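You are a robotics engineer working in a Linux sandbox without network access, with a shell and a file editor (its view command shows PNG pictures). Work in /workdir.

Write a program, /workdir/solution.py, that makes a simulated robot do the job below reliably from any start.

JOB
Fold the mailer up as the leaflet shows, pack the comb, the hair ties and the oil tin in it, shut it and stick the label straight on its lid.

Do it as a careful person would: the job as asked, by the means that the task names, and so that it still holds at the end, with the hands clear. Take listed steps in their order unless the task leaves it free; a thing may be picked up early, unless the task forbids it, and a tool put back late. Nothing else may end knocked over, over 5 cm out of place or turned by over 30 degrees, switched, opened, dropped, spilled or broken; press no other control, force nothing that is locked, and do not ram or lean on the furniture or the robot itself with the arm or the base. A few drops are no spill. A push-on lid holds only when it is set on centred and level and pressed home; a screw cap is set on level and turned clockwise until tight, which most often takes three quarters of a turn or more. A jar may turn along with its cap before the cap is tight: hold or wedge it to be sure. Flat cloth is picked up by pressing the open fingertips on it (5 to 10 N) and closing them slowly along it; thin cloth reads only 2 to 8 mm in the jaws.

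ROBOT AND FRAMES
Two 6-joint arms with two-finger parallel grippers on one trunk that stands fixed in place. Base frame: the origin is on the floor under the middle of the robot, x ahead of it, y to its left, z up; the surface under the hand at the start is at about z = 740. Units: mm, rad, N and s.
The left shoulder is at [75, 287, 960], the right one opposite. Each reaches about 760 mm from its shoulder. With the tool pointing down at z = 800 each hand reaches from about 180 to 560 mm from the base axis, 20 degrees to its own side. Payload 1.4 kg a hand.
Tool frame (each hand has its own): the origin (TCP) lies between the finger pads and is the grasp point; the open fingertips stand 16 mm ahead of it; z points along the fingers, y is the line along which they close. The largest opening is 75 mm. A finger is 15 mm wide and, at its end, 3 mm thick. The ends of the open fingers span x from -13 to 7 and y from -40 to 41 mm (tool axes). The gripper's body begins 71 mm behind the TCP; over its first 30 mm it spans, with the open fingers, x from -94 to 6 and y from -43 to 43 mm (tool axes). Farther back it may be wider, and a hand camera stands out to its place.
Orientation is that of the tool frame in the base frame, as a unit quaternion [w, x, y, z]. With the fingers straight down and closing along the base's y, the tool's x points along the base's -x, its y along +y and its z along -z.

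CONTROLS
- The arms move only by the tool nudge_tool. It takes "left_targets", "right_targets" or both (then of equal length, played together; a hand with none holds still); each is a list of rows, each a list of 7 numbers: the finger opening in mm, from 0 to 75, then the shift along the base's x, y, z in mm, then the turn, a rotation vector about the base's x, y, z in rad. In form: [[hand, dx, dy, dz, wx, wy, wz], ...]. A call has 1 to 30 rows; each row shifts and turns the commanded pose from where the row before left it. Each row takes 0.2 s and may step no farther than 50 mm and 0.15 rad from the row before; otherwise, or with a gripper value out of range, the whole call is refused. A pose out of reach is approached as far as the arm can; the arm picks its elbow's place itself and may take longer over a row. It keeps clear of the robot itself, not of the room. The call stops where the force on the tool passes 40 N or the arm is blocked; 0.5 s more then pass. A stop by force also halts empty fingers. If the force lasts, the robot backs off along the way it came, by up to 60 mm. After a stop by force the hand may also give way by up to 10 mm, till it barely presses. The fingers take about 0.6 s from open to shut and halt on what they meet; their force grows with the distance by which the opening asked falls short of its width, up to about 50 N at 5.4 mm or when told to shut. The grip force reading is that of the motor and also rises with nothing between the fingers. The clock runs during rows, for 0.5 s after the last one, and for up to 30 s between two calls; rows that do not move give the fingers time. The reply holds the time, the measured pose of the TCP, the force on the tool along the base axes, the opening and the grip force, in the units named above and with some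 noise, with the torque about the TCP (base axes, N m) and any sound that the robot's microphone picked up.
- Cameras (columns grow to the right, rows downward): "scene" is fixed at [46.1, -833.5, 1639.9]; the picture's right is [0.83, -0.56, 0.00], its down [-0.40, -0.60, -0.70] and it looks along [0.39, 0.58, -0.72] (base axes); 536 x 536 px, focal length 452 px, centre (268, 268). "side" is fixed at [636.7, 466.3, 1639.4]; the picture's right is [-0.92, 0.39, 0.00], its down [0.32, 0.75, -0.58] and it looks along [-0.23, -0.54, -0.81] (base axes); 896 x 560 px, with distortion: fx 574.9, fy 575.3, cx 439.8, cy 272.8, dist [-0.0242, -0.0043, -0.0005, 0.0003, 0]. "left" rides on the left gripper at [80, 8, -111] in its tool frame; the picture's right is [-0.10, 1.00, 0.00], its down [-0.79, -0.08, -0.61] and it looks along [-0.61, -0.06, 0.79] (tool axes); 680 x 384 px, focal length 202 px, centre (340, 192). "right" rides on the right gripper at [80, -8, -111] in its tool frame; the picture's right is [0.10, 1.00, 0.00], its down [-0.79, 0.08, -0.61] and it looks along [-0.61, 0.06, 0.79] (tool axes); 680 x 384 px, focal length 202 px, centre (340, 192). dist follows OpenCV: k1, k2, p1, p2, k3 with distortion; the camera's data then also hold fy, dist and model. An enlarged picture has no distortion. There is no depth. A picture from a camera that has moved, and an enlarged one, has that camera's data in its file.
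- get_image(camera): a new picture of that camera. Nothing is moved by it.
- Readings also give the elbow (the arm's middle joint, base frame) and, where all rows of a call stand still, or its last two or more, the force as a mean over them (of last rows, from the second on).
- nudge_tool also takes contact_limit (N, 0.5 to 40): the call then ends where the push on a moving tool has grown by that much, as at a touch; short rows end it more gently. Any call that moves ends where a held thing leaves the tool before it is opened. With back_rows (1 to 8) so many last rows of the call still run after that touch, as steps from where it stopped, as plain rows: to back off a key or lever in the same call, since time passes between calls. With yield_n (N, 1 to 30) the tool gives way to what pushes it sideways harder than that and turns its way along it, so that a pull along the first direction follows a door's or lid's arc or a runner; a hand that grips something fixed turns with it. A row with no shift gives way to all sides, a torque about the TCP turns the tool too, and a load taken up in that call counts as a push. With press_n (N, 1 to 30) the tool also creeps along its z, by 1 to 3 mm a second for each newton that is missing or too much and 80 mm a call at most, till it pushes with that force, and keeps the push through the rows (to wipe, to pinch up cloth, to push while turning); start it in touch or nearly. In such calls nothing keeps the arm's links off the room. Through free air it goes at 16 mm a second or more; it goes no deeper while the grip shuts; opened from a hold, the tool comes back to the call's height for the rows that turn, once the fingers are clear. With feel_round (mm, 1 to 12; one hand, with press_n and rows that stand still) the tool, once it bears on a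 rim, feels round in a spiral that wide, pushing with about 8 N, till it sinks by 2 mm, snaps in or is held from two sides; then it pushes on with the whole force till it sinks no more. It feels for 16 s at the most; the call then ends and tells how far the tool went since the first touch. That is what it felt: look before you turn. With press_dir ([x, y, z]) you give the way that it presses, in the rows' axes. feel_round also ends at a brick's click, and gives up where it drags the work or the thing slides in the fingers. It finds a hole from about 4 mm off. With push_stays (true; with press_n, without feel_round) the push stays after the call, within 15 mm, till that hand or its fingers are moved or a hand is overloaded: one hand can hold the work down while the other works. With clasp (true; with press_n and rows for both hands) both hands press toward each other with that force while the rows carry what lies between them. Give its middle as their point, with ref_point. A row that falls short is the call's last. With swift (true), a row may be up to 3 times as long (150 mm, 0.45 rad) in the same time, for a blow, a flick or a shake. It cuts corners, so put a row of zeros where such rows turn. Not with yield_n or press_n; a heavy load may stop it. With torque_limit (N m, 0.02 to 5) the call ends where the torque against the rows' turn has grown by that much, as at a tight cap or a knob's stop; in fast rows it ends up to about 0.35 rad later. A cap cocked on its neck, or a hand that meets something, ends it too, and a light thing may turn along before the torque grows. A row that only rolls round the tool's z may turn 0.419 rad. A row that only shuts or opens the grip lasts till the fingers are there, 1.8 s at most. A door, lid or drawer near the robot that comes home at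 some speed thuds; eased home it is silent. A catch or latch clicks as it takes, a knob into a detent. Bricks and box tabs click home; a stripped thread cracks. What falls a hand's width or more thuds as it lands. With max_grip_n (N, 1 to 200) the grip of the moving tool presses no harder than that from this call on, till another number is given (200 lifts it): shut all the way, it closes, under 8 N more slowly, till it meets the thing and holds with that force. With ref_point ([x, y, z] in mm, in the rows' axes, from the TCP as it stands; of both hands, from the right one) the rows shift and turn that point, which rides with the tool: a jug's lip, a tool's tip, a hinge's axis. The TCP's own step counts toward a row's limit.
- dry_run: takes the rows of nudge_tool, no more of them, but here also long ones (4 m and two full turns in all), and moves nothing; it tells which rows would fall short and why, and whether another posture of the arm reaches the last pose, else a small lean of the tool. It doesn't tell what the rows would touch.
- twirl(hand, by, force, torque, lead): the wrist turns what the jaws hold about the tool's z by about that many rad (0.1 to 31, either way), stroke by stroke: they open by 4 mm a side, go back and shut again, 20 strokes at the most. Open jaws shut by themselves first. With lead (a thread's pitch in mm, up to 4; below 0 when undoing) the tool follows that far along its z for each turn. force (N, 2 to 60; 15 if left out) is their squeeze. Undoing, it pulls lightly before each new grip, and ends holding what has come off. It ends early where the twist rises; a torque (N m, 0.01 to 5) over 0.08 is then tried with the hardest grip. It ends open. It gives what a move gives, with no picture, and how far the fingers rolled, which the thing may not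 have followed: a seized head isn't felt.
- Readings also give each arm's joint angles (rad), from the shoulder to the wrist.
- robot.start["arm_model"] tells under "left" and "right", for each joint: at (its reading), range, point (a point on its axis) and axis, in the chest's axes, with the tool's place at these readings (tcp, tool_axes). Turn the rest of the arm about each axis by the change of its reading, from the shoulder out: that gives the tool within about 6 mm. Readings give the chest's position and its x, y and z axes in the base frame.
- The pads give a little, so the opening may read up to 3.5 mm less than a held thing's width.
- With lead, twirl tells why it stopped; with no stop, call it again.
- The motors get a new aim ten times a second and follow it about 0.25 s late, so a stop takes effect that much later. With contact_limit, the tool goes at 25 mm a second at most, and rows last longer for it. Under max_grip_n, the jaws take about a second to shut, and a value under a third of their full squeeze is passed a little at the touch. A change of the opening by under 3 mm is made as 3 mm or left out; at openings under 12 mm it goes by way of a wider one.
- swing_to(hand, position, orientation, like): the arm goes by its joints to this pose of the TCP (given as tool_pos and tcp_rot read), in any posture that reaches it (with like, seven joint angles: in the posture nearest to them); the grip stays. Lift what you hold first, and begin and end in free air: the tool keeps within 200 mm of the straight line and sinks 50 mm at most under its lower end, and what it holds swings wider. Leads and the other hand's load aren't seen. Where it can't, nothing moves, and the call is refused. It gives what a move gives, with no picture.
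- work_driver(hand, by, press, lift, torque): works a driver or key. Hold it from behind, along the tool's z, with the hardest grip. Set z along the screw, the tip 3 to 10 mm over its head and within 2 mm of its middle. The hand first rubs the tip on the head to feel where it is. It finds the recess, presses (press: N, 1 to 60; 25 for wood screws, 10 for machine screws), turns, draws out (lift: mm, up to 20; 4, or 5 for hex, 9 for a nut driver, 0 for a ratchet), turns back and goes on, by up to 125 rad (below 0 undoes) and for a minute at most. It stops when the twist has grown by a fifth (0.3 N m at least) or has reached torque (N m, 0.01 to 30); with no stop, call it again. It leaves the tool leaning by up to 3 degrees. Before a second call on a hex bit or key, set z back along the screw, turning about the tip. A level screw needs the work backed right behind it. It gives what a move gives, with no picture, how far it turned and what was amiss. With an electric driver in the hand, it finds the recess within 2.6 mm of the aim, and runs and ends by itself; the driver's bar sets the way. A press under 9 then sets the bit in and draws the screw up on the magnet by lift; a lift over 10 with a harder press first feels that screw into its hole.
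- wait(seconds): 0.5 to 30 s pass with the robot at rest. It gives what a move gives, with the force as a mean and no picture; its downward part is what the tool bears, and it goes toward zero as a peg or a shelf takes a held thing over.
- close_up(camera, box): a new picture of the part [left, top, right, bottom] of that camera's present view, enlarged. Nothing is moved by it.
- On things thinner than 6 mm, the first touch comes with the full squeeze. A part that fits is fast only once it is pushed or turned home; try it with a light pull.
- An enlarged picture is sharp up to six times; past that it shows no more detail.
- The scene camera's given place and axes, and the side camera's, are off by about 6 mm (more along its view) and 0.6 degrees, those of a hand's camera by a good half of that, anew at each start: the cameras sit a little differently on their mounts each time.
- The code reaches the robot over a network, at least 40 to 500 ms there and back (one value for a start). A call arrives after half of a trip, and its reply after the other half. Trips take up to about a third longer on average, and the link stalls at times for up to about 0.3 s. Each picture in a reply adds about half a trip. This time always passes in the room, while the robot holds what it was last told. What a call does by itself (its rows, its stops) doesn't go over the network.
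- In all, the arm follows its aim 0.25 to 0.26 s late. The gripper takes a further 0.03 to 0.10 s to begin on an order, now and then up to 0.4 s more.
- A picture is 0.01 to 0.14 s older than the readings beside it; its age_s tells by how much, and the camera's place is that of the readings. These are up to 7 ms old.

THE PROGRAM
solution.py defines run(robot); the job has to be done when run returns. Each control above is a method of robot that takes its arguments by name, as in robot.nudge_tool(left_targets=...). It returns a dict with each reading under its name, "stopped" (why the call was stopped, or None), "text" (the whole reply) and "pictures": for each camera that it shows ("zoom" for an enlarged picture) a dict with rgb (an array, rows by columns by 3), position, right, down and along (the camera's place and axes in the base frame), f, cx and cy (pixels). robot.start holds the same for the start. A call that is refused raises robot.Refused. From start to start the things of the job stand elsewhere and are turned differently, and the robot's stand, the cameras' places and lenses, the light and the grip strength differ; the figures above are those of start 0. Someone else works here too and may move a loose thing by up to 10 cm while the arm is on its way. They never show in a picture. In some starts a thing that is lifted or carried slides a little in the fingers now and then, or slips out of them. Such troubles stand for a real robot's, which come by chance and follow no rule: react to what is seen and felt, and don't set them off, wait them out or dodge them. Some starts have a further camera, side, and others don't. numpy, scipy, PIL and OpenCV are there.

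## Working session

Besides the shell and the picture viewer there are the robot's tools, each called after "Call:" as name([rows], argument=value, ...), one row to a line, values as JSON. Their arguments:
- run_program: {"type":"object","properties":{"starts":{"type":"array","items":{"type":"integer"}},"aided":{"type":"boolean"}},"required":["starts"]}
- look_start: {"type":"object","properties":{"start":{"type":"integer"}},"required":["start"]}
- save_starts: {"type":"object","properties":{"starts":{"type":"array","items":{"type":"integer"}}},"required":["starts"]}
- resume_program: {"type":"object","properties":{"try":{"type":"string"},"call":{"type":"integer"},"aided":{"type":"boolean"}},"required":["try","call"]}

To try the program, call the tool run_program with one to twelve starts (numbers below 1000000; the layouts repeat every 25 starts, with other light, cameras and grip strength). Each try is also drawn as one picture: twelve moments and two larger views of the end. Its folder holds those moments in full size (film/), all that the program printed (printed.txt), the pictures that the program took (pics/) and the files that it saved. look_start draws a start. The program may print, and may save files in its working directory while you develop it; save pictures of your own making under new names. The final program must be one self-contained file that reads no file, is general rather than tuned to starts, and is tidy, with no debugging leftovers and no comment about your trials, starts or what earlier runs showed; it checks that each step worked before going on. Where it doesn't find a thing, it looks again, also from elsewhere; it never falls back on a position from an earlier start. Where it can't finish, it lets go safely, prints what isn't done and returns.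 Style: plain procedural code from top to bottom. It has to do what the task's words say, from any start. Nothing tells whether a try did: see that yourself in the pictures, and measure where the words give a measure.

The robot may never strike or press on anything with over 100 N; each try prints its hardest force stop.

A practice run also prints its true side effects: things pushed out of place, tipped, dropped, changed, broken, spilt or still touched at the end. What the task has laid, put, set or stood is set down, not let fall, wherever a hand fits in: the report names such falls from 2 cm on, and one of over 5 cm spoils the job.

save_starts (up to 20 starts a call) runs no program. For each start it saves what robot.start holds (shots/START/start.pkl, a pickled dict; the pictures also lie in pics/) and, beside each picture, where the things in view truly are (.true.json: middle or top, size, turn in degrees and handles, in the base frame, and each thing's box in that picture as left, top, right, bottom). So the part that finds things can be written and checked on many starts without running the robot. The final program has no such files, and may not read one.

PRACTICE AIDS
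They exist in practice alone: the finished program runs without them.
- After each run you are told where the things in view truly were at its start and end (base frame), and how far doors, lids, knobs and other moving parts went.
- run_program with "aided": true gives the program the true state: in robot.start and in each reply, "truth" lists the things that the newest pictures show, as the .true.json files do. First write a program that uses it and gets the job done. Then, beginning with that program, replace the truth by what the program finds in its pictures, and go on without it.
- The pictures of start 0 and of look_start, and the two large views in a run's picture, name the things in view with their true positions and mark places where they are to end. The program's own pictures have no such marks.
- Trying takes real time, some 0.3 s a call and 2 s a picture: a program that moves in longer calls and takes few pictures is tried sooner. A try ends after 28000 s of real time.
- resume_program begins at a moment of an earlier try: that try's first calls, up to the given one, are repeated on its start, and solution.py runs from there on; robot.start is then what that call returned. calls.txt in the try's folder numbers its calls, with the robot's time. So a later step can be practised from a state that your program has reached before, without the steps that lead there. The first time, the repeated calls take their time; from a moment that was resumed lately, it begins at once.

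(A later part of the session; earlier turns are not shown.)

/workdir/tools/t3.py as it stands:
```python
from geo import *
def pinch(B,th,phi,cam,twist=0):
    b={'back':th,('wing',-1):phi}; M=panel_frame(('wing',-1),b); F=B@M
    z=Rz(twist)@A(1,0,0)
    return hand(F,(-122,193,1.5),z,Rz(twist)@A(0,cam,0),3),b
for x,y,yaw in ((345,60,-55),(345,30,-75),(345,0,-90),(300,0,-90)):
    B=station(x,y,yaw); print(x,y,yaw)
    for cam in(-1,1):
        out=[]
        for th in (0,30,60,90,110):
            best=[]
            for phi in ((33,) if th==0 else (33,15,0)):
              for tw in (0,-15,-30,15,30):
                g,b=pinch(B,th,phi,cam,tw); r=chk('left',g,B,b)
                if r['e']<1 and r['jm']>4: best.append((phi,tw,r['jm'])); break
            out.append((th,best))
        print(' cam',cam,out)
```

```bash
cd /workdir && cat dev/j3.py dev/j4.py; cat /tmp/t3.py
```

```text
def in_mailer(F):
    x,y,_=pt(np.linalg.inv(S['B']),F[:3,3]); return abs(x)<85 and abs(y)<58
def packed(name):
    """Whether the left camera, over the mailer, sees this thing on its floor."""
    length,breadth,height=SIZES[name]; floor=pt(S['B'],np.mgrid[-88:88:2,-58:58:2,height+3:height+4][...,0].transpose(1,2,0))
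    shot=snap('left',floor[[0,-1]][:,[0,-1]],20); mask=colour_masks(shot,name)[0]&(shot['arms']==0)
    if name=='oil tin': mask&=~colour_masks(shot,'hair ties')[0]
    share=sample(mask.astype('f4'),project(shot,floor)[0]).sum()*4/length/breadth; say('PACKED',name,share*100)
    return share>0.3
def set_in(name):
    """Carries the thing in the left hand into the mailer and sets it down. Tells whether it stayed in the hand so long."""
    h='left'; _,(x,y),roll=GOODS[name]; length,breadth,_=SIZES[name]
    def at(y,z,roll,w=None,push=0): return dict(hand(S['B'],(x+2,y,z),Rx(-roll)@lean(0,TILTS[0]),toward(180),push=(0,0,-push)),w=w)
    ARM[h]['load']=[(*(TIP+Ry(TILTS[0])@A(k*(length-breadth)/2,0,0)),breadth/2) for k in (-1,1)]
    swing(2,left=at(-5,110,0)); ARM[h]['load']=[]
    if not holds_thing(name): withdraw(h); grip(h,75); look(); return False
    look(); move(12,1,left=[at(-5,80,0),at(y,40,roll)]); move(5,2,left=[at(y,12,roll),at(y,10,roll,push=2)]); rep('set',h)
    grip(h,breadth+7,200,2); move(6,1,left=at(y,32,roll))
    if name=='comb':
        move(8,3,left=at(-26,32,8,0)); move(6,1,left=at(-26,11,8)); move(5,2,left=[at(-16,11,4),at(20,11,-10)]); rep('pushed',h); move(8,0,left=at(5,25,-5))
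    move(15,2,left=[at(-5,80,0),at(-5,130,0,75)])
    return packed(name)
def pack():
    """Puts the goods into the mailer, side by side."""
    bring('right',on_table('left',station(360,40,-42),[(0,-45)])); leave_wall('right'); withdraw('right'); look(free=('right',))
    for name,(_,place,_) in GOODS.items():
        for _ in range(4):
            if in_mailer(S['goods'][name]): break
            if not take_up(name,TILTS[:1]): park(name)
            elif set_in(name): S['goods'][name]=S['B']@T(None,(*place,0)); goods_truth(name)
            else: S['goods'][name]=find(name)
        insist(in_mailer(S['goods'][name]),f'the {name} is not in the mailer')
UP={'front':90,'back':90}
def crease(h,name,p,z,x,top,seconds):
    """Pinches a panel of the upright lid and bends it about its crease. Tells whether it got hold of it."""
    F=mirror(S['B'],SIDE[h]); own=(name[0],SIDE[h]) if name!='flap' else name; rest=S['bends'].get(own,0)
    lid={**UP,'back':S['bends']['back'],'lid':S['bends'].get('lid',0)}
    def pinch(a,w=0,out=0): return hand(F@panel_frame(name,{**lid,name:a}),A(*p,1.5)-unit(z)*out,z,x,w)
    swing(**{h:pinch(rest,44,55)}); move(10,2,**{h:pinch(rest,44)}); got=1.2<grip(h,0,200,2)<6; rep('pinch',h)
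    if got:
        lid={**UP,'lid':-1}; move(9,2,**{h:[pinch(a) for a in np.linspace(rest,top,8)[1:]]}); hold(seconds); rep('held',h)
        rest=0.58*top; move(12,1,**{h:[pinch(a) for a in np.linspace(top,rest,4)[1:]]})
    grip(h,30,200,1); move(14,0,**{h:pinch(rest,30,55)}); rep('off',h)
def flatten_wing(h):
    """Sweeps a half-bent wing round with one finger and squeezes it flat on the lid."""
    F=mirror(S['B'],SIDE[h])
    def finger(a,w,out=0,force=0):
        M=panel_frame(('wing',1),{**UP,'lid':-1,('wing',1):a})
        return hand(F,pt(M,(131,188,-1))+(out,0,0),lean(180,64),toward(0),w,(0,-1,0),M[:3,2]*force)
    first=min(55,S['bends']['wing',SIDE[h]]-3)
    swing(**{h:finger(first,60,45)}); move(10,1,**{h:finger(first,60,8)}); rep('at',h)
    move(6,1,**{h:[finger(a,w,0,force) for a,w,force in ((70,60,1),(90,60,2),(110,58,2.5),(130,50,2.5),(145,38,2))]}); rep('swept',h)
    move(3,3,**{h:finger(162,22,0,1)}); hold(7); rep('flat',h)
    move(8,1,**{h:[finger(150,40),finger(125,54),finger(100,60),finger(85,60,10),finger(85,60,50)]}); rep('off',h)
def fold_wings():
    """Folds both wings of the lid past square, so that they go inside the walls."""
    for h,place in (('left',(365,-60,-85)),('right',(365,70,-90))):
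        bring(OTHER[h],bench(h,*place),14); name='wing',SIDE[h]; angle=bend(name,S['bends'].get(name,0),6,h)
        for _ in range(5):
            if angle<40: crease(h,('wing',1),(125,193),(-.87,-.5,0),(0,-1,0),100,5); angle=bend(name,45,20,h)
            elif angle<92: flatten_wing(h); angle=bend(name,90,16,h)
            else: break
        insist(angle>86,f'the {h} wing will not stay folded'); leave_wall(OTHER[h])
def on_side(F,z,force=0,out=0): return hand(F,(91+out,-14,z),Rx(35)@lean(180,33),toward(-90),push=(0,0,-force))
def pin():
    """Pins the mailer with the right hand on the top of its right side."""
    swing(2,right=on_side(S['B'],110,0,10)); B=look()
    move(8,2,right=on_side(B,76)); move(3,2,right=[on_side(B,70,1),on_side(B,68,22)]); rep('anchor','right')
def tuck_in():
    """Brings the lid down between the left hand's fingers, with the flap bent under, and presses it home."""
    h='left'; F=mirror(look(),-1)
    def span(lid,flap,b,a,over,off,force,down=0):
        bends={**UP,'lid':lid,'flap':flap}; L,M=panel_frame('lid',bends),panel_frame('flap',bends)
        rear,front=pt(L,(5,238.6-a,-over)),pt(M,(5,238.6+b,-off)); y=unit(rear-front)
        return hand(F,front,np.cross(y,(1,0,0))*.8-(.6,0,0),(1,0,0),min(75,np.linalg.norm(rear-front)),-y,M[:3,2]*force-(0,0,down))
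    lid,flap=S['bends'].get('lid',0),S['bends']['flap']+2
    swing(left=shifted(span(lid,flap,38,10,22,8,0),(0,0,40))); move(10,1,left=span(lid,flap,38,10,22,4,0)); rep('at',h)
    for k in ((15,64,38,15,16,0,1.2),(26,80,38,22,12,0,2.8),(34,98,38,28,8,0,4.2),(38,113,38,30,6,0,5)): move(4,2,left=span(max(k[0],lid),max(k[1],flap),*k[2:]))
    rep('bent',h); hold(4)
    for k in ((52,114,38,30,3,0,4.6),(63,114,38,30,0,0,4.6),(72,112,38,30,-2,0,4.4),(76,102,24,30,0,14,0,1),(82,95,22,30,0,30,0,2)): move(4,2,left=span(*k)); rep('shut %d %d'%k[:2],h)
    move(8,0,right=[on_side(S['B'],70),on_side(S['B'],110,0,30)])
    move(4,2,left=[span(90,90,30,30,0,34,0,3),span(90,90,30,30,0,34,0,12)]); hold(8); rep('home',h); lift_off(h)
def press_lid():
    """Presses a lid that stands ajar home with a fingertip."""
    def tip(lid,up=0,force=0): return hand(S['B'],pt(panel_frame('lid',{**UP,'lid':lid}),(-20,220,-up)),lean(20,25),toward(180),push=(0,0,-force))
    swing(2,left=tip(S['bends']['lid'],40)); move(5,2,left=[tip(S['bends']['lid'],3),tip(91,0,2),tip(91,0,12)]); hold(5); lift_off('left')
def shut():
    """Folds the flap and shuts the lid with it inside."""
    bring('right',on_table('left',station(393,-30,-55),[(91,-14),(0,-40)])); leave_wall('right')
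    for _ in range(3):
        if S['bends'].get('lid',0)>66: press_lid()
        else:
            pin()
            for _ in range(3):
                if bend('flap',S['bends'].get('flap',0),15,'left')>40: break
                crease('left','flap',(55,274),(-.57,-.82,0),(1,-1,0),88,6); S['bends']['flap']=45
            insist(S['bends']['flap']>35,'the flap will not stay folded'); tuck_in()
        withdraw(*HANDS); S['bends'].update({'flap':90,('wing',1):94,('wing',-1):94})
        if bend('lid',78,16,*HANDS)>87: return
    raise RuntimeError('the lid will not stay shut')
def pale_edge(shot,F,span):
    """How plainly a picture shows something pale to end near this span of the frame's x axis, and by how many degrees that edge is turned."""
    turn,shift,x=np.meshgrid(np.arange(-16,16.1,.25),np.arange(-14,14,.25),np.linspace(*span,23),indexing='ij')
    def paleness(out):
        points=pt(F,np.stack([x,shift+x*np.tan(np.radians(turn))+out,0*x],-1).reshape(len(x),-1,3))
        rgb=sample(shot['rgb'],project(shot,points)[0]).reshape(*x.shape,3)
        return np.clip(rgb[...,1]/(rgb[...,0]+1),.6,1.05)
    step=(paleness(-.6)-paleness(.6)).mean(-1)
    return step.max(),np.average(turn[...,0],weights=np.maximum(step-0.85*step.max(),1e-12))
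def label_roll(F,free):
    """By how many degrees the label in the right hand dips along its x axis. That hand's camera sees its free side edge on."""
    shot=snap('right',F[:3,3],70); plain,roll=pale_edge(shot,F@T(Rx(-90),(0,-40,0)),(2*free,26*free)) if shot else (0,0); say('ROLL',plain*100,float(roll))
    return roll*(plain>0.15)
def see_label(F):
    """How far the label is shifted within the plane of the frame F, where it is expected, and turned as seen from above; or None."""
    middle=station(500,0,0); flat=middle@T(None,(0,0,SIZES['label'][2]))@np.linalg.inv(F); shots=snaps(F[:3,3],70)
    seen=[patch for shot in shots for patch in blobs(dict(shot,C=flat@shot['C']),'label') if offset(middle,patch[1])[0]<30]
    misfit,G=min(seen,key=lambda patch:patch[0],default=(99,None)); saw_label(F,seen)
    shift=G[:3,3]-middle[:3,3] if misfit<16 else np.zeros(3); far_end=T(Rz(heading(F[:3,0])),pt(F,(shift[0],40,0)))
    edges={shot['name']:pale_edge(shot,far_end,(-22,22)) for shot in shots}; say('EDGES',{n:np.round(e,2).tolist() for n,e in edges.items()})
    plain,turn=edges['left'] if edges.get('left',(0,))[0]>0.14 else max(edges.values())
    if plain>0.14: return shift,turn
    if misfit<16: return shift,heading(G[:3,0])%180-90
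def at_label(L,az,tilt,back=0,up=0,w=0):
    """The pinch on the label's free end in the feeder, from this azimuth."""
    return hand(L,A(-19*toward(az)[0],-24,75+up)-toward(az)*back,lean(az,tilt),toward(az-90 if az<100 else az+90),w)
def with_label(F,az,w=0,back=0):
    """The same pinch, with the label flat between the jaws in the frame F."""
    return hand(F,A(-19*toward(az)[0],-24,0)-toward(az)*back,toward(az),toward(az-90 if az<100 else az+90),w)
def label_place(B): return B@T(None,(20,-3,66))
def over_lid(B,up,bow=34):
    """The label's frame when it slopes down to its place on the lid, its far edge so high over that."""
    return label_place(B)@T(None,(0,40,up))@T(Rx(-bow))@T(None,(0,-64,0))@T(Rx(bow-34))@T(None,(0,24,0))
def peel():
    """Takes the label off the feeder with the right hand. Gives the azimuth of the pinch."""
    for _ in range(4):
        withdraw('right'); find_feeder(S['label']); L=S['label']
        ways=[(az,tilt) for tilt in (57,48,64,40) for az in (50,70,90,130,110)]
        side=next((side for side in ways if reachable('right',at_label(L,*side),at_label(L,*side,30),at_label(L,*side,0,90))),None)
        insist(side,'the label is out of reach'); say('peel',side)
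        swing(2,right=at_label(L,*side,30,5,34)); move(8,2,right=at_label(L,*side,w=34)); trim('right'); grip('right',0,200,3); rep('pinch label','right')
        move(5,1,right=at_label(L,*side,3,20)); move(8,1,right=at_label(L,*side,0,90))
        left=spot(snaps(pt(L,(0,0,75)),90),'label',L)
        if left is None or offset(L,left)[0]>20: return side[0]
    raise RuntimeError('the label will not come off the feeder')
def lay_label():
    """Fetches the label, lines it up over the lid, sets its far edge down, has the left hand press that, and lets it fall flat."""
    az=peel(); ARM['right']['load']=[(0,0,45,35)]; swing(right=with_label(over_lid(S['B'],60),az)); ARM['right']['load']=[]
    B=look(); L=label_place(B); free=1 if az<100 else -1; slip=T(Rz(-3.5*free),(3*free,0,0))
    def held(up,bow=34,w=0,back=0): return with_label(over_lid(B,up,bow)@np.linalg.inv(slip),az,w,back)
    def tip(z,force=0): return hand(L,(0,32,z),lean(-15,20),toward(150),push=(0,0,-force))
    swing(3,left=hand(L,(-30,45,130),lean(-5,22),toward(160),75)); seen=False
    for _ in range(5):
        move(8,2,right=[held(35),held(12)]); trim('right'); F=over_lid(B,12); sight=see_label(F)
        if sight is None: continue
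        seen=True; shift,turn=sight; roll=label_roll(F,free); slip=slip@T(Rz((turn-roll*F[2,1])/F[2,2])@Ry(roll),shift)
        if np.linalg.norm(shift)<2.5 and abs(turn)<1.2 and abs(roll)<2: break
    insist(seen,'the label is not in the hand'); bow=np.clip(24-free*np.degrees(slip[2,0]),24,34)
    move(3,2,right=[held(0),held(0,bow)]); label_truth('laid')
    swing(left=tip(50)); move(8,1,left=tip(8)); move(2,2,left=[tip(2),tip(1,3)]); label_truth('pressed')
    grip('right',12,200,2); move(4,2,right=held(0,bow,12,30)); label_truth('out'); move(10,1,right=held(50,bow,12,70)); lift_off('left'); withdraw(*HANDS)
def press_label():
    """Presses the label down all along, and checks that it lies straight."""
    tilt=np.clip((math.dist(look()[:2,3],ARM['right']['pt'][0,:2])-420)/3,15,35)
    def dab(y,z,force=0): return hand(label_place(S['B']),(0,y,z),lean(90,tilt),toward(-90),32,push=(0,0,-force))
    swing(2,right=dab(35,40)); look()
    for y in range(35,-36,-10): move(5,1,right=[dab(y,8),dab(y,1),dab(y,0,8)]); move(5,0,right=dab(y,8))
    lift_off('right'); withdraw('right'); peer('left',label_place(S['B'])[:3,3],0); sight=see_label(label_place(look())); label_truth('end')
    insist(sight and abs(sight[1])<6,'the label is not seen to lie straight on the lid')
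exec(open('/workdir/tools/off.py').read())
import json,re,time
def cal_shots(run):
    arm,st,tr=pickle.load(open(run+'/mark_putting_the_goods_aside.pkl','rb')) if os.path.exists(run+'/mark_putting_the_goods_aside.pkl') else None
    ARM.update(arm); S.update(st); L=open(run+'/out.txt').read().split('\n')
    a=int([l for l in L if 'FOUND label' in l][0].split('pic ')[1]); n=int([l for l in L if ' views ' in l][0].split('/')[0])
    calls=[l.split() for l in open(run+'/calls.txt')][:n]; k=sum(c[3]=='close_up' for c in calls); P=pics(run)[a:k]; out=[]
    for h in HANDS: ARM[h]['q']=solve(h,REST[h]['G'])[0]
    h='right'; count=0
    for i,fn in enumerate(P):
        j=json.load(open(fn[:-4]+'.json')); p=dict(j,rgb=cv2.imread(fn)[...,::-1])
        if i<2: name=('scene','side')[i]; C=S['fixes'].get(name,np.eye(4))@cam_T(p)
        else:
            if count>3 and j['position'][1]>300 and j['position'][2]>1050 and h=='right': ARM[h]['q']=solve(h,REST[h]['G'])[0]; h='left'
            name=h; count+=1; ARM[h]['lead']*=0; ARM[h]['q']=solve(h,cam_T(p)@np.linalg.inv(ARM[h]['cam']))[0]; ARM[h]['q']=q=seen_q(h,p); C=true_fk(h,q)@mount(h)
        out.append(dict(develop(p,C,(1,1),arm_balls()),name=name))
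    return out
def near_edge(shots):
    turn,out,aside=np.meshgrid(np.arange(-60,61.,1.5),np.arange(30,330,4.),np.arange(-500,501,25.),indexing='ij')
    cos,sin=np.cos(np.radians(turn)),np.sin(np.radians(turn)); middle=S['B'][:3,3]; score=0
    points=middle+np.stack([-out*cos-aside*sin,aside*cos-out*sin,0*out],-1); ahead=points[...,:1]>PLATFORM[2][0]+30
    for shot in shots:
        uv=project(shot,points.reshape(-1,aside.shape[-1],3))[0]; images=shot['rgb'],shot['kind']<0,(shot['arms']==0)&(shot['kind']<=0)
        colour,wood,bare=(sample(image.astype('f4'),uv).reshape(*turn.shape,-1)*ahead for image in images)
        step=np.abs(np.log((colour[:,3:]+10)/(colour[:,:-3]+10))).max(-1,keepdims=True)
        score+=(np.clip(step-0.1,-0.05,0.15)*wood[:,:-3]*bare[:,3:]*bare[:,:-3]).sum((2,3))
    best=*np.unravel_index(score.argmax(),score.shape),0; E=T(Rz(turn[best]),middle-toward(turn[best])*(out[best]+6))
    return 'az %4.0f x0 %4.0f score %4.1f / %4.1f'%(heading(E[:3,0]),E[:2,3]@E[:2,0]/E[0,0],score.max(),score[np.abs(turn[:,0,0]-turn[best])>12].max())
import os
for run in sorted(glob.glob('/workdir/runs/091_*')):
    sh=cal_shots(run); t0=time.process_time(); a=near_edge(sh); t=time.process_time()-t0
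    print(run[-3:],len(sh),a,'|',near_edge(sh[:1]+sh[2:]),'|',near_edge(sh[:2]),'%.1f'%t)
```

```bash
cd /workdir && cat dev/mot.py dev/dbg.py
```

```text
HANDS=('left','right')
SIDE={'left':-1,'right':1}
OTHER={'left':'right','right':'left'}
TABLE=740.
TIP=A(0,0,16)
BIAS=np.radians([0.1,-0.1,-0.25,0.05,0.08,0.08])
PLAY=np.radians([0.14,0.07,0.05,0.05,0.12,0.05])
STIFF=A(80,80,80,10,10,10)*1000
ARM={}; S={}
def band(a,q):
    """Joint friction, as the angle by which each joint trails its command."""
    M,P,X=fk(a,q,True)
    mass=[(1,(P[1]+P[2])/2,1.5),(2,(P[2]+P[3])/2,1.0),(3,(P[3]+P[4])/2,0.45),(4,P[5],0.4),(5,(M@[-35,0,-100,1])[:3],0.7)]
    load=A([abs(sum(m*(X[j,1]*(p-P[j])[0]-X[j,0]*(p-P[j])[1]) for k,p,m in mass if k>=j)) for j in range(6)])*0.00981
    return np.radians(A(0.3,0.3,0.35,0.72,0.55,0.55)+A(0,0.11,0.11,0.22,0.1,0)*load)
def setup(robot):
    first={name:lens(p,cam_T(p)) for name,p in robot.start['pictures'].items()}
    S.update(robot=robot,r=robot.start,clicks=0,B=None,bends={},fast={},blocks=[],edge=WORLD,goods={},lenses=first,fixes={},slack={})
    for h in HANDS:
        a=ARM[h]=make_arm(robot.start,h); G=pose(robot.start,h)
        a.update(cmd=G,q=a['at'].copy(),qd=a['at'].copy(),lead=np.zeros(6),extra=np.zeros(6),w=75.,sent=75.,push=np.zeros(3),pivot=TIP,lost=False,cal=np.zeros(18),load=[])
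        a['cam']=np.linalg.inv(G)@cam_T(robot.start['pictures'][h])
def true_fk(h,q,cal=None):
    a=ARM[h]; c=a['cal'] if cal is None else cal; R=rot(np.radians(c[9:12])); o=a['pt'][0]
    return T(R,o-R@o+c[6:9])@fk(a,q+np.radians(c[:6]))
def true_ik(h,G,q):
    a=ARM[h]; c=a['cal']; R=rot(np.radians(c[9:12])); o=a['pt'][0]; dq=np.radians(c[:6])
    q,e=ik(a,np.linalg.inv(T(R,o-R@o+c[6:9]))@G,q+dq,dq)
    return q-dq,e
def mount(h,cal=None):
    c=ARM[h]['cal'] if cal is None else cal
    return ARM[h]['cam']@T(rot(np.radians(c[15:18])),c[12:15])
def here(h): return true_fk(h,ARM[h]['q'])
def aim(h): return true_fk(h,ARM[h]['qd'])
def pt(M,p): return np.asarray(p,float)@M[:3,:3].T+M[:3,3]
def mix(Ma,Mb,t,pivot=TIP):
    R=rot(rvec(Mb[:3,:3]@Ma[:3,:3].T)*t)@Ma[:3,:3]
    return T(R,pt(Ma,pivot)*(1-t)+pt(Mb,pivot)*t-R@pivot)
def gap(Ma,Mb): return np.linalg.norm(Ma[:3,3]-Mb[:3,3]),np.linalg.norm(rvec(Mb[:3,:3]@Ma[:3,:3].T))
def take(r):
    S['r']=r
    for h in HANDS: ARM[h]['q']=A(r[h+'_joint angles'])[J]
    S['clicks']+=sum(line.count('click') for line in r['text'].splitlines() if line.startswith('heard'))
    note(r)
def hold(seconds): take(S['robot'].wait(seconds=seconds))
def width(h): return S['r'][h+'_width']
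def insist(holds,trouble):
    if not holds: raise RuntimeError(trouble)
def state(h): a=ARM[h]; return a['qd'],a['w'],a['push'],a['pivot']
def rows_to(states):
    """Rows that take the hands to these states (joints, opening, push, its point), allowing for friction and load."""
    steps={}
    for h,(q,w,push,pivot) in states.items():
        a=ARM[h]; b=band(a,q)
        a['extra']*=np.exp(-np.abs(q-a['qd'])/0.03)
        a.update(lead=np.clip(a['lead']+8*(q-a['qd'])/b,-1,1),qd=q,push=push,pivot=pivot)
        if abs(w-a['sent'])>=3 or w==a['w']: a['sent']=w
        M,P,X=fk(a,q,True); give=np.cross(X,pt(M,pivot)-P)@push/STIFF
        G=fk(a,np.clip(q+a['lead']*b+BIAS+a['extra']+give,a['lo']+0.012,a['hi']-0.012))
        steps[h]=np.r_[G[:3,3]-a['cmd'][:3,3],rvec(G[:3,:3]@a['cmd'][:3,:3].T)]; a.update(cmd=G,w=w)
    k=int(max(max(np.linalg.norm(s[:3])/49,np.linalg.norm(s[3:])/0.147) for s in steps.values()))+1
    return [{h:[float(ARM[h]['sent']),*map(float,s/k)] for h,s in steps.items()}]*k
def play(tracks,rest=2,**limits):
    """Plays the hands' tracks of states. After a jolt has stopped them, it takes them up again, twice at most."""
    count=max(map(len,tracks.values()))+rest; i=jolts=0; rows=[]
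    while i<count or rows:
        while i<count and len(rows)<30:
            rows+=[(i,row) for row in rows_to({h:t[min(i,len(t)-1)] for h,t in tracks.items()})]; i+=1
        sent,rows=rows[:30],rows[30:]
        r=S['robot'].nudge_tool(**{h+'_targets':[row[h] for _,row in sent] for h in tracks},**limits); take(r)
        short=re.search(r'out of reach[^\n]*?row (\d+)',r['text'])
        if not r['stopped'] and not short: continue
        found=short or re.search(r'row (\d+)',r['stopped']); k=min(int(found[1]),len(sent)) if found else len(sent)
        idle={h:[state(h)] for h in HANDS if h not in tracks}
        for h in HANDS if r['stopped'] else tracks:
            a=ARM[h]; G=pose(r,h)
            if not r['stopped']:
                G=a['cmd'].copy(); a['lost']=True
                for _,row in reversed(sent[k:]+rows): G=T(rot(row[h][4:]).T@G[:3,:3],G[:3,3]-row[h][1:4])
            a.update(cmd=G,qd=a['q'].copy(),lead=np.zeros(6),extra=np.zeros(6),push=np.zeros(3))
        jolts+=1
        if jolts>2 or 'contact_limit' in limits: return False
        i=sent[k-1][0]; rows=[]
        if r['stopped']: tracks={**tracks,**idle}
        else: i=min(i+1,count-1)
        for t in (0.25,0.5,0.75) if r['stopped'] else ():
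            now={h:v[min(i,len(v)-1)] for h,v in tracks.items()}
            rows+=[(i,row) for row in rows_to({h:(ARM[h]['q']+(q-ARM[h]['q'])*t,w,push*t,pivot) for h,(q,w,push,pivot) in now.items()})]
    return True
def way(G,w=None,push=(0,0,0),pivot=TIP):
    """A waypoint: tool pose, opening, force to bear with, and the tool point that travels straight."""
    return dict(G=G,w=w,push=A(push),pivot=A(pivot))
def move(speed=30,rest=2,limits={},**paths):
    """Moves the hands through their waypoints, at so many mm a row."""
    paths={h:[way(aim(h),ARM[h]['w'],ARM[h]['push'])]+(p if isinstance(p,list) else [p]) for h,p in paths.items()}
    tracks={h:[] for h in paths}; count=max(map(len,paths.values()))
    for p in paths.values(): p+=[p[-1]]*(count-len(p))
    for i in range(count-1):
        n=1
        for p in paths.values():
            a,b=p[i],p[i+1]; b=p[i+1]=dict(b,w=a['w'] if b['w'] is None else b['w'])
            far=np.linalg.norm(pt(a['G'],b['pivot'])-pt(b['G'],b['pivot']))
            n=max(n,int(np.ceil(max(far/speed,gap(a['G'],b['G'])[1]/min(0.12,speed*0.008),np.linalg.norm(a['push']-b['push'])/4))))
        for h,p in paths.items():
            a,b=p[i],p[i+1]
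            for t in np.arange(1,n+1)/n:
                q,e=true_ik(h,mix(a['G'],b['G'],t,b['pivot']),tracks[h][-1][0] if tracks[h] else ARM[h]['qd'])
                tracks[h].append((q,a['w']+(b['w']-a['w'])*t,a['push']+(b['push']-a['push'])*t,b['pivot']))
            if e>2: say('IK short',h,e,b['G'][:3,3],np.degrees(q)) #dbg
            insist(e<20,f'the {h} hand cannot reach its work')
    return play(tracks,rest,**limits)
def solve(h,G):
    """Joint angles for a pose, elbow up, and what is left of the miss."""
    best=None
    for seed in [ARM[h]['qd']]+[A(0.7,0.7,1.3,0.8,1.57,roll) for roll in (0.7,-1.5,1.9)]:
        q,e=true_ik(h,G,seed)
        if best is None or e<best[1]: best=q,e
        if e<1: break
    return best
def resync(h):
    """After a row has fallen short, puts the commanded pose back where it is reckoned to be."""
    a=ARM[h]
    if not a['lost']: return
    G=fk(a,a['q']); x,y,z,w=Rot.from_matrix(G[:3,:3]).as_quat()
    try: take(S['robot'].swing_to(hand=h,position=G[:3,3].tolist(),orientation=[w,x,y,z],like=list(S['r'][h+'_joint angles'])))
    except S['robot'].Refused: return
    a.update(cmd=G,qd=a['q'].copy(),lead=np.zeros(6),extra=np.zeros(6),lost=False)
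def spheres(h,Q,w):
    """Balls (middle, radius) that cover hand and arm, for each row of joint angles."""
    M,P,X=fk(ARM[h],Q+np.radians(ARM[h]['cal'][:6]),True)
    parts=[(x,s*y,z,r) for s in (1,-1) for x,y,z,r in ((0,w/2,13,5),(-6,w/2+2,-2,11),(-16,w/2+4,-24,21),(-20,20,-66,28),(-68,20,-66,28))]
    parts=A(parts+[(-44,0,z,32) for z in (-105,-135,-165)]+[(20,0,-115,8),(50,0,-115,8),(82,-8*SIDE[h],-116,22)]+ARM[h]['load'])
    C=np.einsum('nij,kj->kni',M[:,:3,:3],parts[:,:3])+M[:,:3,3]
    motor=X[4]*np.sign(((P[4]-C[12])*X[4]).sum(-1,keepdims=True))
    links=[C[12]+motor*45,C[12]+motor*62]+[P[2]+(P[3]-P[2])*k for k in np.linspace(0,1,7)]
    return np.concatenate([C,A(links)]).transpose(1,0,2),np.r_[parts[:,3],[34]*len(links)]
def arm_balls():
    """Balls (x, y, z, radius) that roughly fill both arms as they stand."""
    balls=[]
    for h in HANDS:
        q=ARM[h]['q']; middles,radii=spheres(h,q[None],ARM[h]['w']); P=fk(ARM[h],q,True)[1]
        balls+=[*np.c_[middles[0],radii*0.9],*((*p,34) for p in np.linspace(P[1],P[2],8))]
    return balls
PLATFORM=np.eye(4),(-500,-900,0),(157,900,845)
def distance(C,blocks):
    """How far points are from these blocks (frame, low corner, high corner)."""
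    local=[((C-M[:3,3])@M[:3,:3],lo,hi) for M,lo,hi in blocks]
    return np.min([np.linalg.norm(L-np.clip(L,lo,hi),axis=-1) for L,lo,hi in local],0)
def room(h,Q,w):
    """How far the arm stays from the mailer, the table, the robot and the feeder, for each row of joint angles."""
    C,r=spheres(h,Q,w); o=OTHER[h]; D,s=spheres(o,ARM[o]['q'][None],ARM[o]['w'])
    card=[] if S['B'] is None else [(M,(*p[3].min(0),0),(*p[3].max(0),3)) for M,p in zip(panel_frames(S['B'],S['bends']),PANELS.values())]
    d=np.min([distance(C,[PLATFORM])-18,distance(C,[PLATFORM]+card+S['blocks']),C[...,2]-TABLE-15],0)
    return (np.minimum(d,(np.linalg.norm(C[:,:,None]-D[0],axis=-1)-s).min(-1)-10)-r).min(1)
def reachable(h,*waypoints):
    """Whether the arm gets to these waypoints with its joints off their stops, clear of the platform and the feeder."""
    a=ARM[h]
    for wp in waypoints:
        outward=unit((wp['G'][:3,3]-a['pt'][0])*(1,1,0)); q,e=solve(h,wp['G'])
        if e>1 or np.minimum(q-a['lo'],a['hi']-q).min()<0.07 or true_ik(h,T(None,outward*12)@wp['G'],q)[1]>1: return False
        C,r=spheres(h,q[None],wp['w'] or 0)
        if (np.minimum(distance(C,[PLATFORM])-18,distance(C,[PLATFORM]+S['blocks']))-r)[0,10:].min()<10: return False
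    return True
def joint_line(points):
    steps=[int(np.ceil((np.abs(b-a)/A(.08,.08,.1,.13,.13,.14)).max()))+1 for a,b in zip(points,points[1:])]
    return np.vstack([np.linspace(a,b,n+1)[1:] for a,b,n in zip(points,points[1:],steps)])
def route(h,q1,w):
    """Joint angles that lead to q1 round all that stands in the way."""
    a=ARM[h]; q0=a['qd']; ends=room(h,A([q0,q1]),w); luck=np.random.default_rng(0)
    def rated(via):
        Q=joint_line([q0,*via,q1]); gone=np.cumsum(np.abs(np.diff(np.vstack([q0,Q]),axis=0))@A(1,1,1,.6,.6,.3))
        wanted=np.minimum(np.minimum(ends[0]+45*gone,ends[1]+45*(gone[-1]-gone))-3,30)
        tight=np.maximum(wanted-room(h,Q,w),0).max()
        return dict(via=via,tight=tight,cost=tight+3*gone[-1])
    def cheaper(*plans): return min(plans,key=lambda plan:plan['cost'])
    def improved(via):
        plan=rated(A(via))
        for i in range(700 if plan['tight'] else 0):
            change=luck.normal(size=(2,6))*luck.choice([.04,.12,.3])*(luck.random((2,6))<.5)
            plan=cheaper(plan,rated(np.clip(plan['via']+change,a['lo']+.12,a['hi']-.12)))
            if i>300 and plan['tight']<1: break
        return plan
    best=improved(np.linspace(q0,q1,4)[1:3])
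    if best['tight']>6:
        say('route first',h,best['tight'],ends) #dbg
        rest=solve(h,REST[h]['G'])[0]; high=[true_ik(h,T(None,(0,0,150))@true_fk(h,q),q)[0] for q in (q0,q1)]
        best=cheaper(best,*(improved(via) for via in (high,[high[0],rest],[rest,high[1]])))
    if best['tight']>3: say('route',h,best['tight'],ends) #dbg
    insist(best['tight']<28,f'the {h} hand has no free way')
    return joint_line([q0,*best['via'],q1])
def swing(rest=1,**goals):
    """Takes each hand in turn to a waypoint in free air."""
    for h,goal in goals.items():
        resync(h); q,e=solve(h,goal['G']); a=ARM[h]; w=a['w'] if goal['w'] is None else goal['w']
        if e>2: say('IK short',h,e,goal['G'][:3,3],np.degrees(q)) #dbg
        insist(e<20,f'the {h} hand cannot reach its work')
        if np.abs(q-a['q']).max()<0.03 and abs(w-a['w'])<3: continue
        play({h:[(q,w,np.zeros(3),TIP) for q in route(h,q,max(w,a['w']))]},rest)
        a['lost']|=bool(gap(here(h),aim(h))[0]>8)
        if a['lost']:
            say('RESYNC',gap(here(h),aim(h))[0]) #dbg
            resync(h); move(**{h:goal})
def grip(h,w,force=200,rest=4):
    a=ARM[h]; play({h:[(a['qd'],w,a['push'],a['pivot'])]},rest,max_grip_n=force)
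    return width(h)
def trim(*hands,tol=1.5,tries=4):
    """Works off what friction has left between the hands and their aims."""
    for _ in range(tries):
        off=[h for h in hands if gap(here(h),aim(h))[0]>tol]
        if not off: return
        for h in off:
            a=ARM[h]; e=a['qd']-a['q']; big=np.abs(e)>np.radians([0.08,0.1,0.1,0.2,0.25,0.4])
            slip=np.sign(e)*band(a,a['qd']); extra=np.where(e*a['lead']>0,a['extra']+0.8*e+0.05*slip,-0.35*slip)
            a.update(extra=np.where(big,extra,a['extra']),lead=np.where(big,np.sign(e),a['lead']))
        play({h:[state(h)] for h in off},2)
def tool(z,x):
    z=unit(z); x=unit(A(x)-z*(z@A(x))); return A([x,np.cross(z,x),z]).T
def lean(azimuth,tilt):
    """The direction that points to this azimuth, so many degrees off straight down."""
    a,t=np.radians([azimuth,tilt]); return A(np.cos(a)*np.sin(t),np.sin(a)*np.sin(t),-np.cos(t))
def toward(azimuth): return lean(azimuth,90)
def hand(F,p,z,x,w=0,finger=None,push=(0,0,0)):
    """A waypoint in frame F, which may be mirrored: fingertips at p, pointing along z, camera toward x.
    With finger, the fingertip that lies toward that direction goes to p."""
    R=tool(F[:3,:3]@A(z),F[:3,:3]@A(x)); pivot=TIP
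    if finger is not None: pivot=A(0,np.sign(R[:,1]@F[:3,:3]@A(finger))*w/2,16)
    return way(T(R,pt(F,p)-R@pivot),w,F[:3,:3]@A(push),pivot)
def shifted(wp,by,**changes): return dict(wp,G=T(None,by)@wp['G'],**{'push':np.zeros(3),**changes})
def rise(by,speed,*hands): move(speed,0,**{h:way(T(None,(0,0,by))@aim(h)) for h in hands})
def lift_off(*hands,by=70): rise(4,8,*hands); rise(by,20,*hands)
WORLD=T(None,(0,0,TABLE))
def mirror(B,s): return B@np.diag([s,1,1,1.])
def station(x,y,yaw): return T(Rz(yaw),(x,y,TABLE))
def between(B0,B1,t): return mix(B0,B1,np.clip(t,0,1),np.zeros(3))
def offset(F0,F1):
    """How far apart two frames on the table are, in mm and degrees."""
    return np.linalg.norm(F1[:2,3]-F0[:2,3]),abs(heading(F0[:3,:3].T@F1[:3,0]))
REST={'left':way(T(Rz(-20)@DOWN,(300,330,960))),'right':way(T(Rz(20)@DOWN,(280,-300,960)))}
def withdraw(*hands): swing(**{h:REST[h] for h in hands})
import os,pickle,time,json,traceback
np.set_printoptions(suppress=True,linewidth=250,precision=1)
TRUTH={}; OPT=json.load(open('/workdir/opt.json'))
def say(*a):
    with open('out.txt','a') as f: print('%d/%.0f'%(S.get('calls',0),S.get('clock',0)),*[np.round(x,1) if isinstance(x,(np.ndarray,float)) else x for x in a],file=f)
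def note(r,cam=None):
    S['calls']=S.get('calls',0)+1; S['clock']=r.get('clock',S.get('clock',0))
    for t in r.get('truth') or []: TRUTH[t['name']]=dict(t,at=S['calls'])
    if r.get('stopped'): say('STOPPED',r['stopped'][:90])
    x=[l[:170] for l in r['text'].split('\n') if l and not l.startswith(('clock','left_','right_','chest','stops so far','stopped in','left joints','right joints','truth'))]
    if x and 'left_width' in r: say('TEXT',x)
    if cam: S['npic']=S.get('npic',0)+1
def short(n): return ''.join(w[0] for w in n.split()[1:]) if n!='mailer lid' else 'lid'
def angles(): return ' '.join(('%s=%.0f'%(short(n),t['now'])) for n,t in sorted(TRUTH.items()) if 'now' in t and not (S.get('late') and abs(t['now']-90)<5 and re.search('ear|er wall|top',n)) and abs(t['now'])>2 and t['at']==S['calls'])
def tpose(n):
    t=TRUTH[n]; return S.get('off',np.eye(4))@T(Rz(t['yaw']),(*t['centre'][:2],740))
def dB(B,B1): t=np.linalg.inv(B)@B1; return A(t[0,3],t[1,3],heading(t[:3,0])).round().astype(int)
def tie_truth(n):
    if TRUTH: S['off']=np.eye(4); say('views',n,'frame off',dB(S['B'],tpose('mailer'))); S['off']=S['B']@np.linalg.inv(tpose('mailer'))
def rep(tag,h):
    I=np.linalg.inv(S['B']); p=TIP; f=lambda v:v.round().astype(int)
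    say(tag,h[0],f(pt(I@here(h),p)),'e',f(pt(I@here(h),p)-pt(I@aim(h),p)),'F',f(I[:3,:3]@A(S['r'][h+'_ft_force'])),'w',width(h),'o',f(pt(I@here(OTHER[h]),p)-pt(I@aim(OTHER[h]),p)),'B',dB(S['B'],tpose('mailer')) if TRUTH else '',angles())
def key(n):
    w=n.split()[1:]; s={'left':-1,'right':1}.get(w[0]); n=' '.join(w[1:] if s else w)
    n={'front wall':'front','back wall':'back','tuck flap':'flap','outer wall':'outer','inner wall':'inner','wall top':'top','lid wing':'wing'}.get(n,n)
    return (n,s) if s else n
def nm(k): return k if isinstance(k,str) else k[0].replace(' ear','E')+'-+'[k[1]>0]
def saw(fit,spread,wide):
    tb={key(n):t['now'] for n,t in TRUTH.items() if 'now' in t and t['at']>S['calls']-5}
    o=' '.join('%s %.0f(%.0f)%s'%(nm(k),fit['bends'][k],fit['doubt'][k],'/%.0f'%tb[k] if k in tb else '') for k in NAMES[1:] if k in spread or k in tb and abs(tb[k]-fit['bends'][k])>5)
    S['looks']=S.get('looks',0)+1
    say('LOOK%d'%S['looks'],''.join(s['name'][:2] for s in fit['shots']),'r%d n%d s%.2f b%.1f'%(wide,fit['count'],fit['share'],fit['blur']),'mv',dB(S['B'],fit['B']),'err',dB(tpose('mailer'),fit['B']) if TRUTH else '',o)
    pickle.dump(dict(npic=S['npic'],shots=[{k:s[k] for k in('name','C','f','centre','size','slack')} for s in fit['shots']],C0=[camera_pose(s['name']) for s in fit['shots']],B=fit['B'],bends=fit['bends'],B0=S['B'],bends0=S['bends'],spread=spread,wide=wide,balls=arm_balls(),Bt=tpose('mailer') if TRUTH else None,tb=tb),open('looks.pkl','ab'))
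def found(name,F):
    say('FOUND',name,F[:2,3],round(heading(F[:3,0])),'mis %.1f'%S['misfit'],'err',dB(tpose(name),F) if name in TRUTH else '','pic',S['npic']); return F
def goods_truth(name):
    if TRUTH: say('IN',name,dB(tpose('mailer'),tpose(name)),TRUTH[name]['centre'][2],TRUTH[name]['tilt'])
def mark(name):
    say('MARK',name,'cpu %.0f'%time.process_time(),time.strftime('%H:%M:%S'))
    if name=='packing': S['late']=1
    pickle.dump((ARM,{k:v for k,v in S.items() if k not in('robot','r')},TRUTH),open('mark_%s.pkl'%name.replace(' ','_'),'wb'))
    if name==OPT.get('stop'): raise SystemExit
def failed(name,trouble):
    say('FAILED',name,trouble,[f.name for f in traceback.extract_tb(trouble.__traceback__)][1:])
    if OPT.get('halt'): raise SystemExit
def begin(robot,steps):
    if 'arm_model' in robot.start and robot.start['clock']<1: setup(robot); S['calls']=-1; note(robot.start); return 0
    arm,st,tr=pickle.load(open('/workdir/runs/%s/mark_%s.pkl'%(OPT['run'],OPT['from'].replace(' ','_')),'rb')); ARM.update(arm); S.update({'fast':{},**st},robot=robot,r=robot.start,npic=0); TRUTH.update(tr)
    return [s[0] for s in steps].index(OPT.get('as',OPT['from']))
def label_truth(tag):
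    if TRUTH: t=TRUTH['label']; say('LABEL',tag,dB(tpose('mailer'),tpose('label')),t['tilt'],t['foot_top_z'],angles())
def saw_label(F,seen):
    say('SEELABEL',[np.round([m,*(G[:2,3]-(500,0)),heading(G[:3,0])%180-90],1).tolist() for m,G in sorted(seen,key=lambda p:p[0])[:2]]); label_truth('seen')
    pickle.dump(dict(npic=S['npic'],F=F,C={n:camera_pose(n) for n in S['lenses']},balls=arm_balls()),open('labels.pkl','ab'))
def rp(tag,h):
    I=np.linalg.inv(S['B']); f=lambda v:','.join(map(str,v.round().astype(int))); k=h[0]
    say(tag,f(pt(I@here(h),TIP)),'e',f(pt(I@here(h),TIP)-pt(I@aim(h),TIP)),'F',f(I[:3,:3]@A(S['r'][h+'_ft_force'])),'w',width(h),S['r'][h+'_finger_force'],'B',f(dB(S['B'],tpose('mailer'))),' '.join(x for x in angles().split() if re.match('bw|fw|lid|%s(iw|ow|wt)'%k,x)))
```

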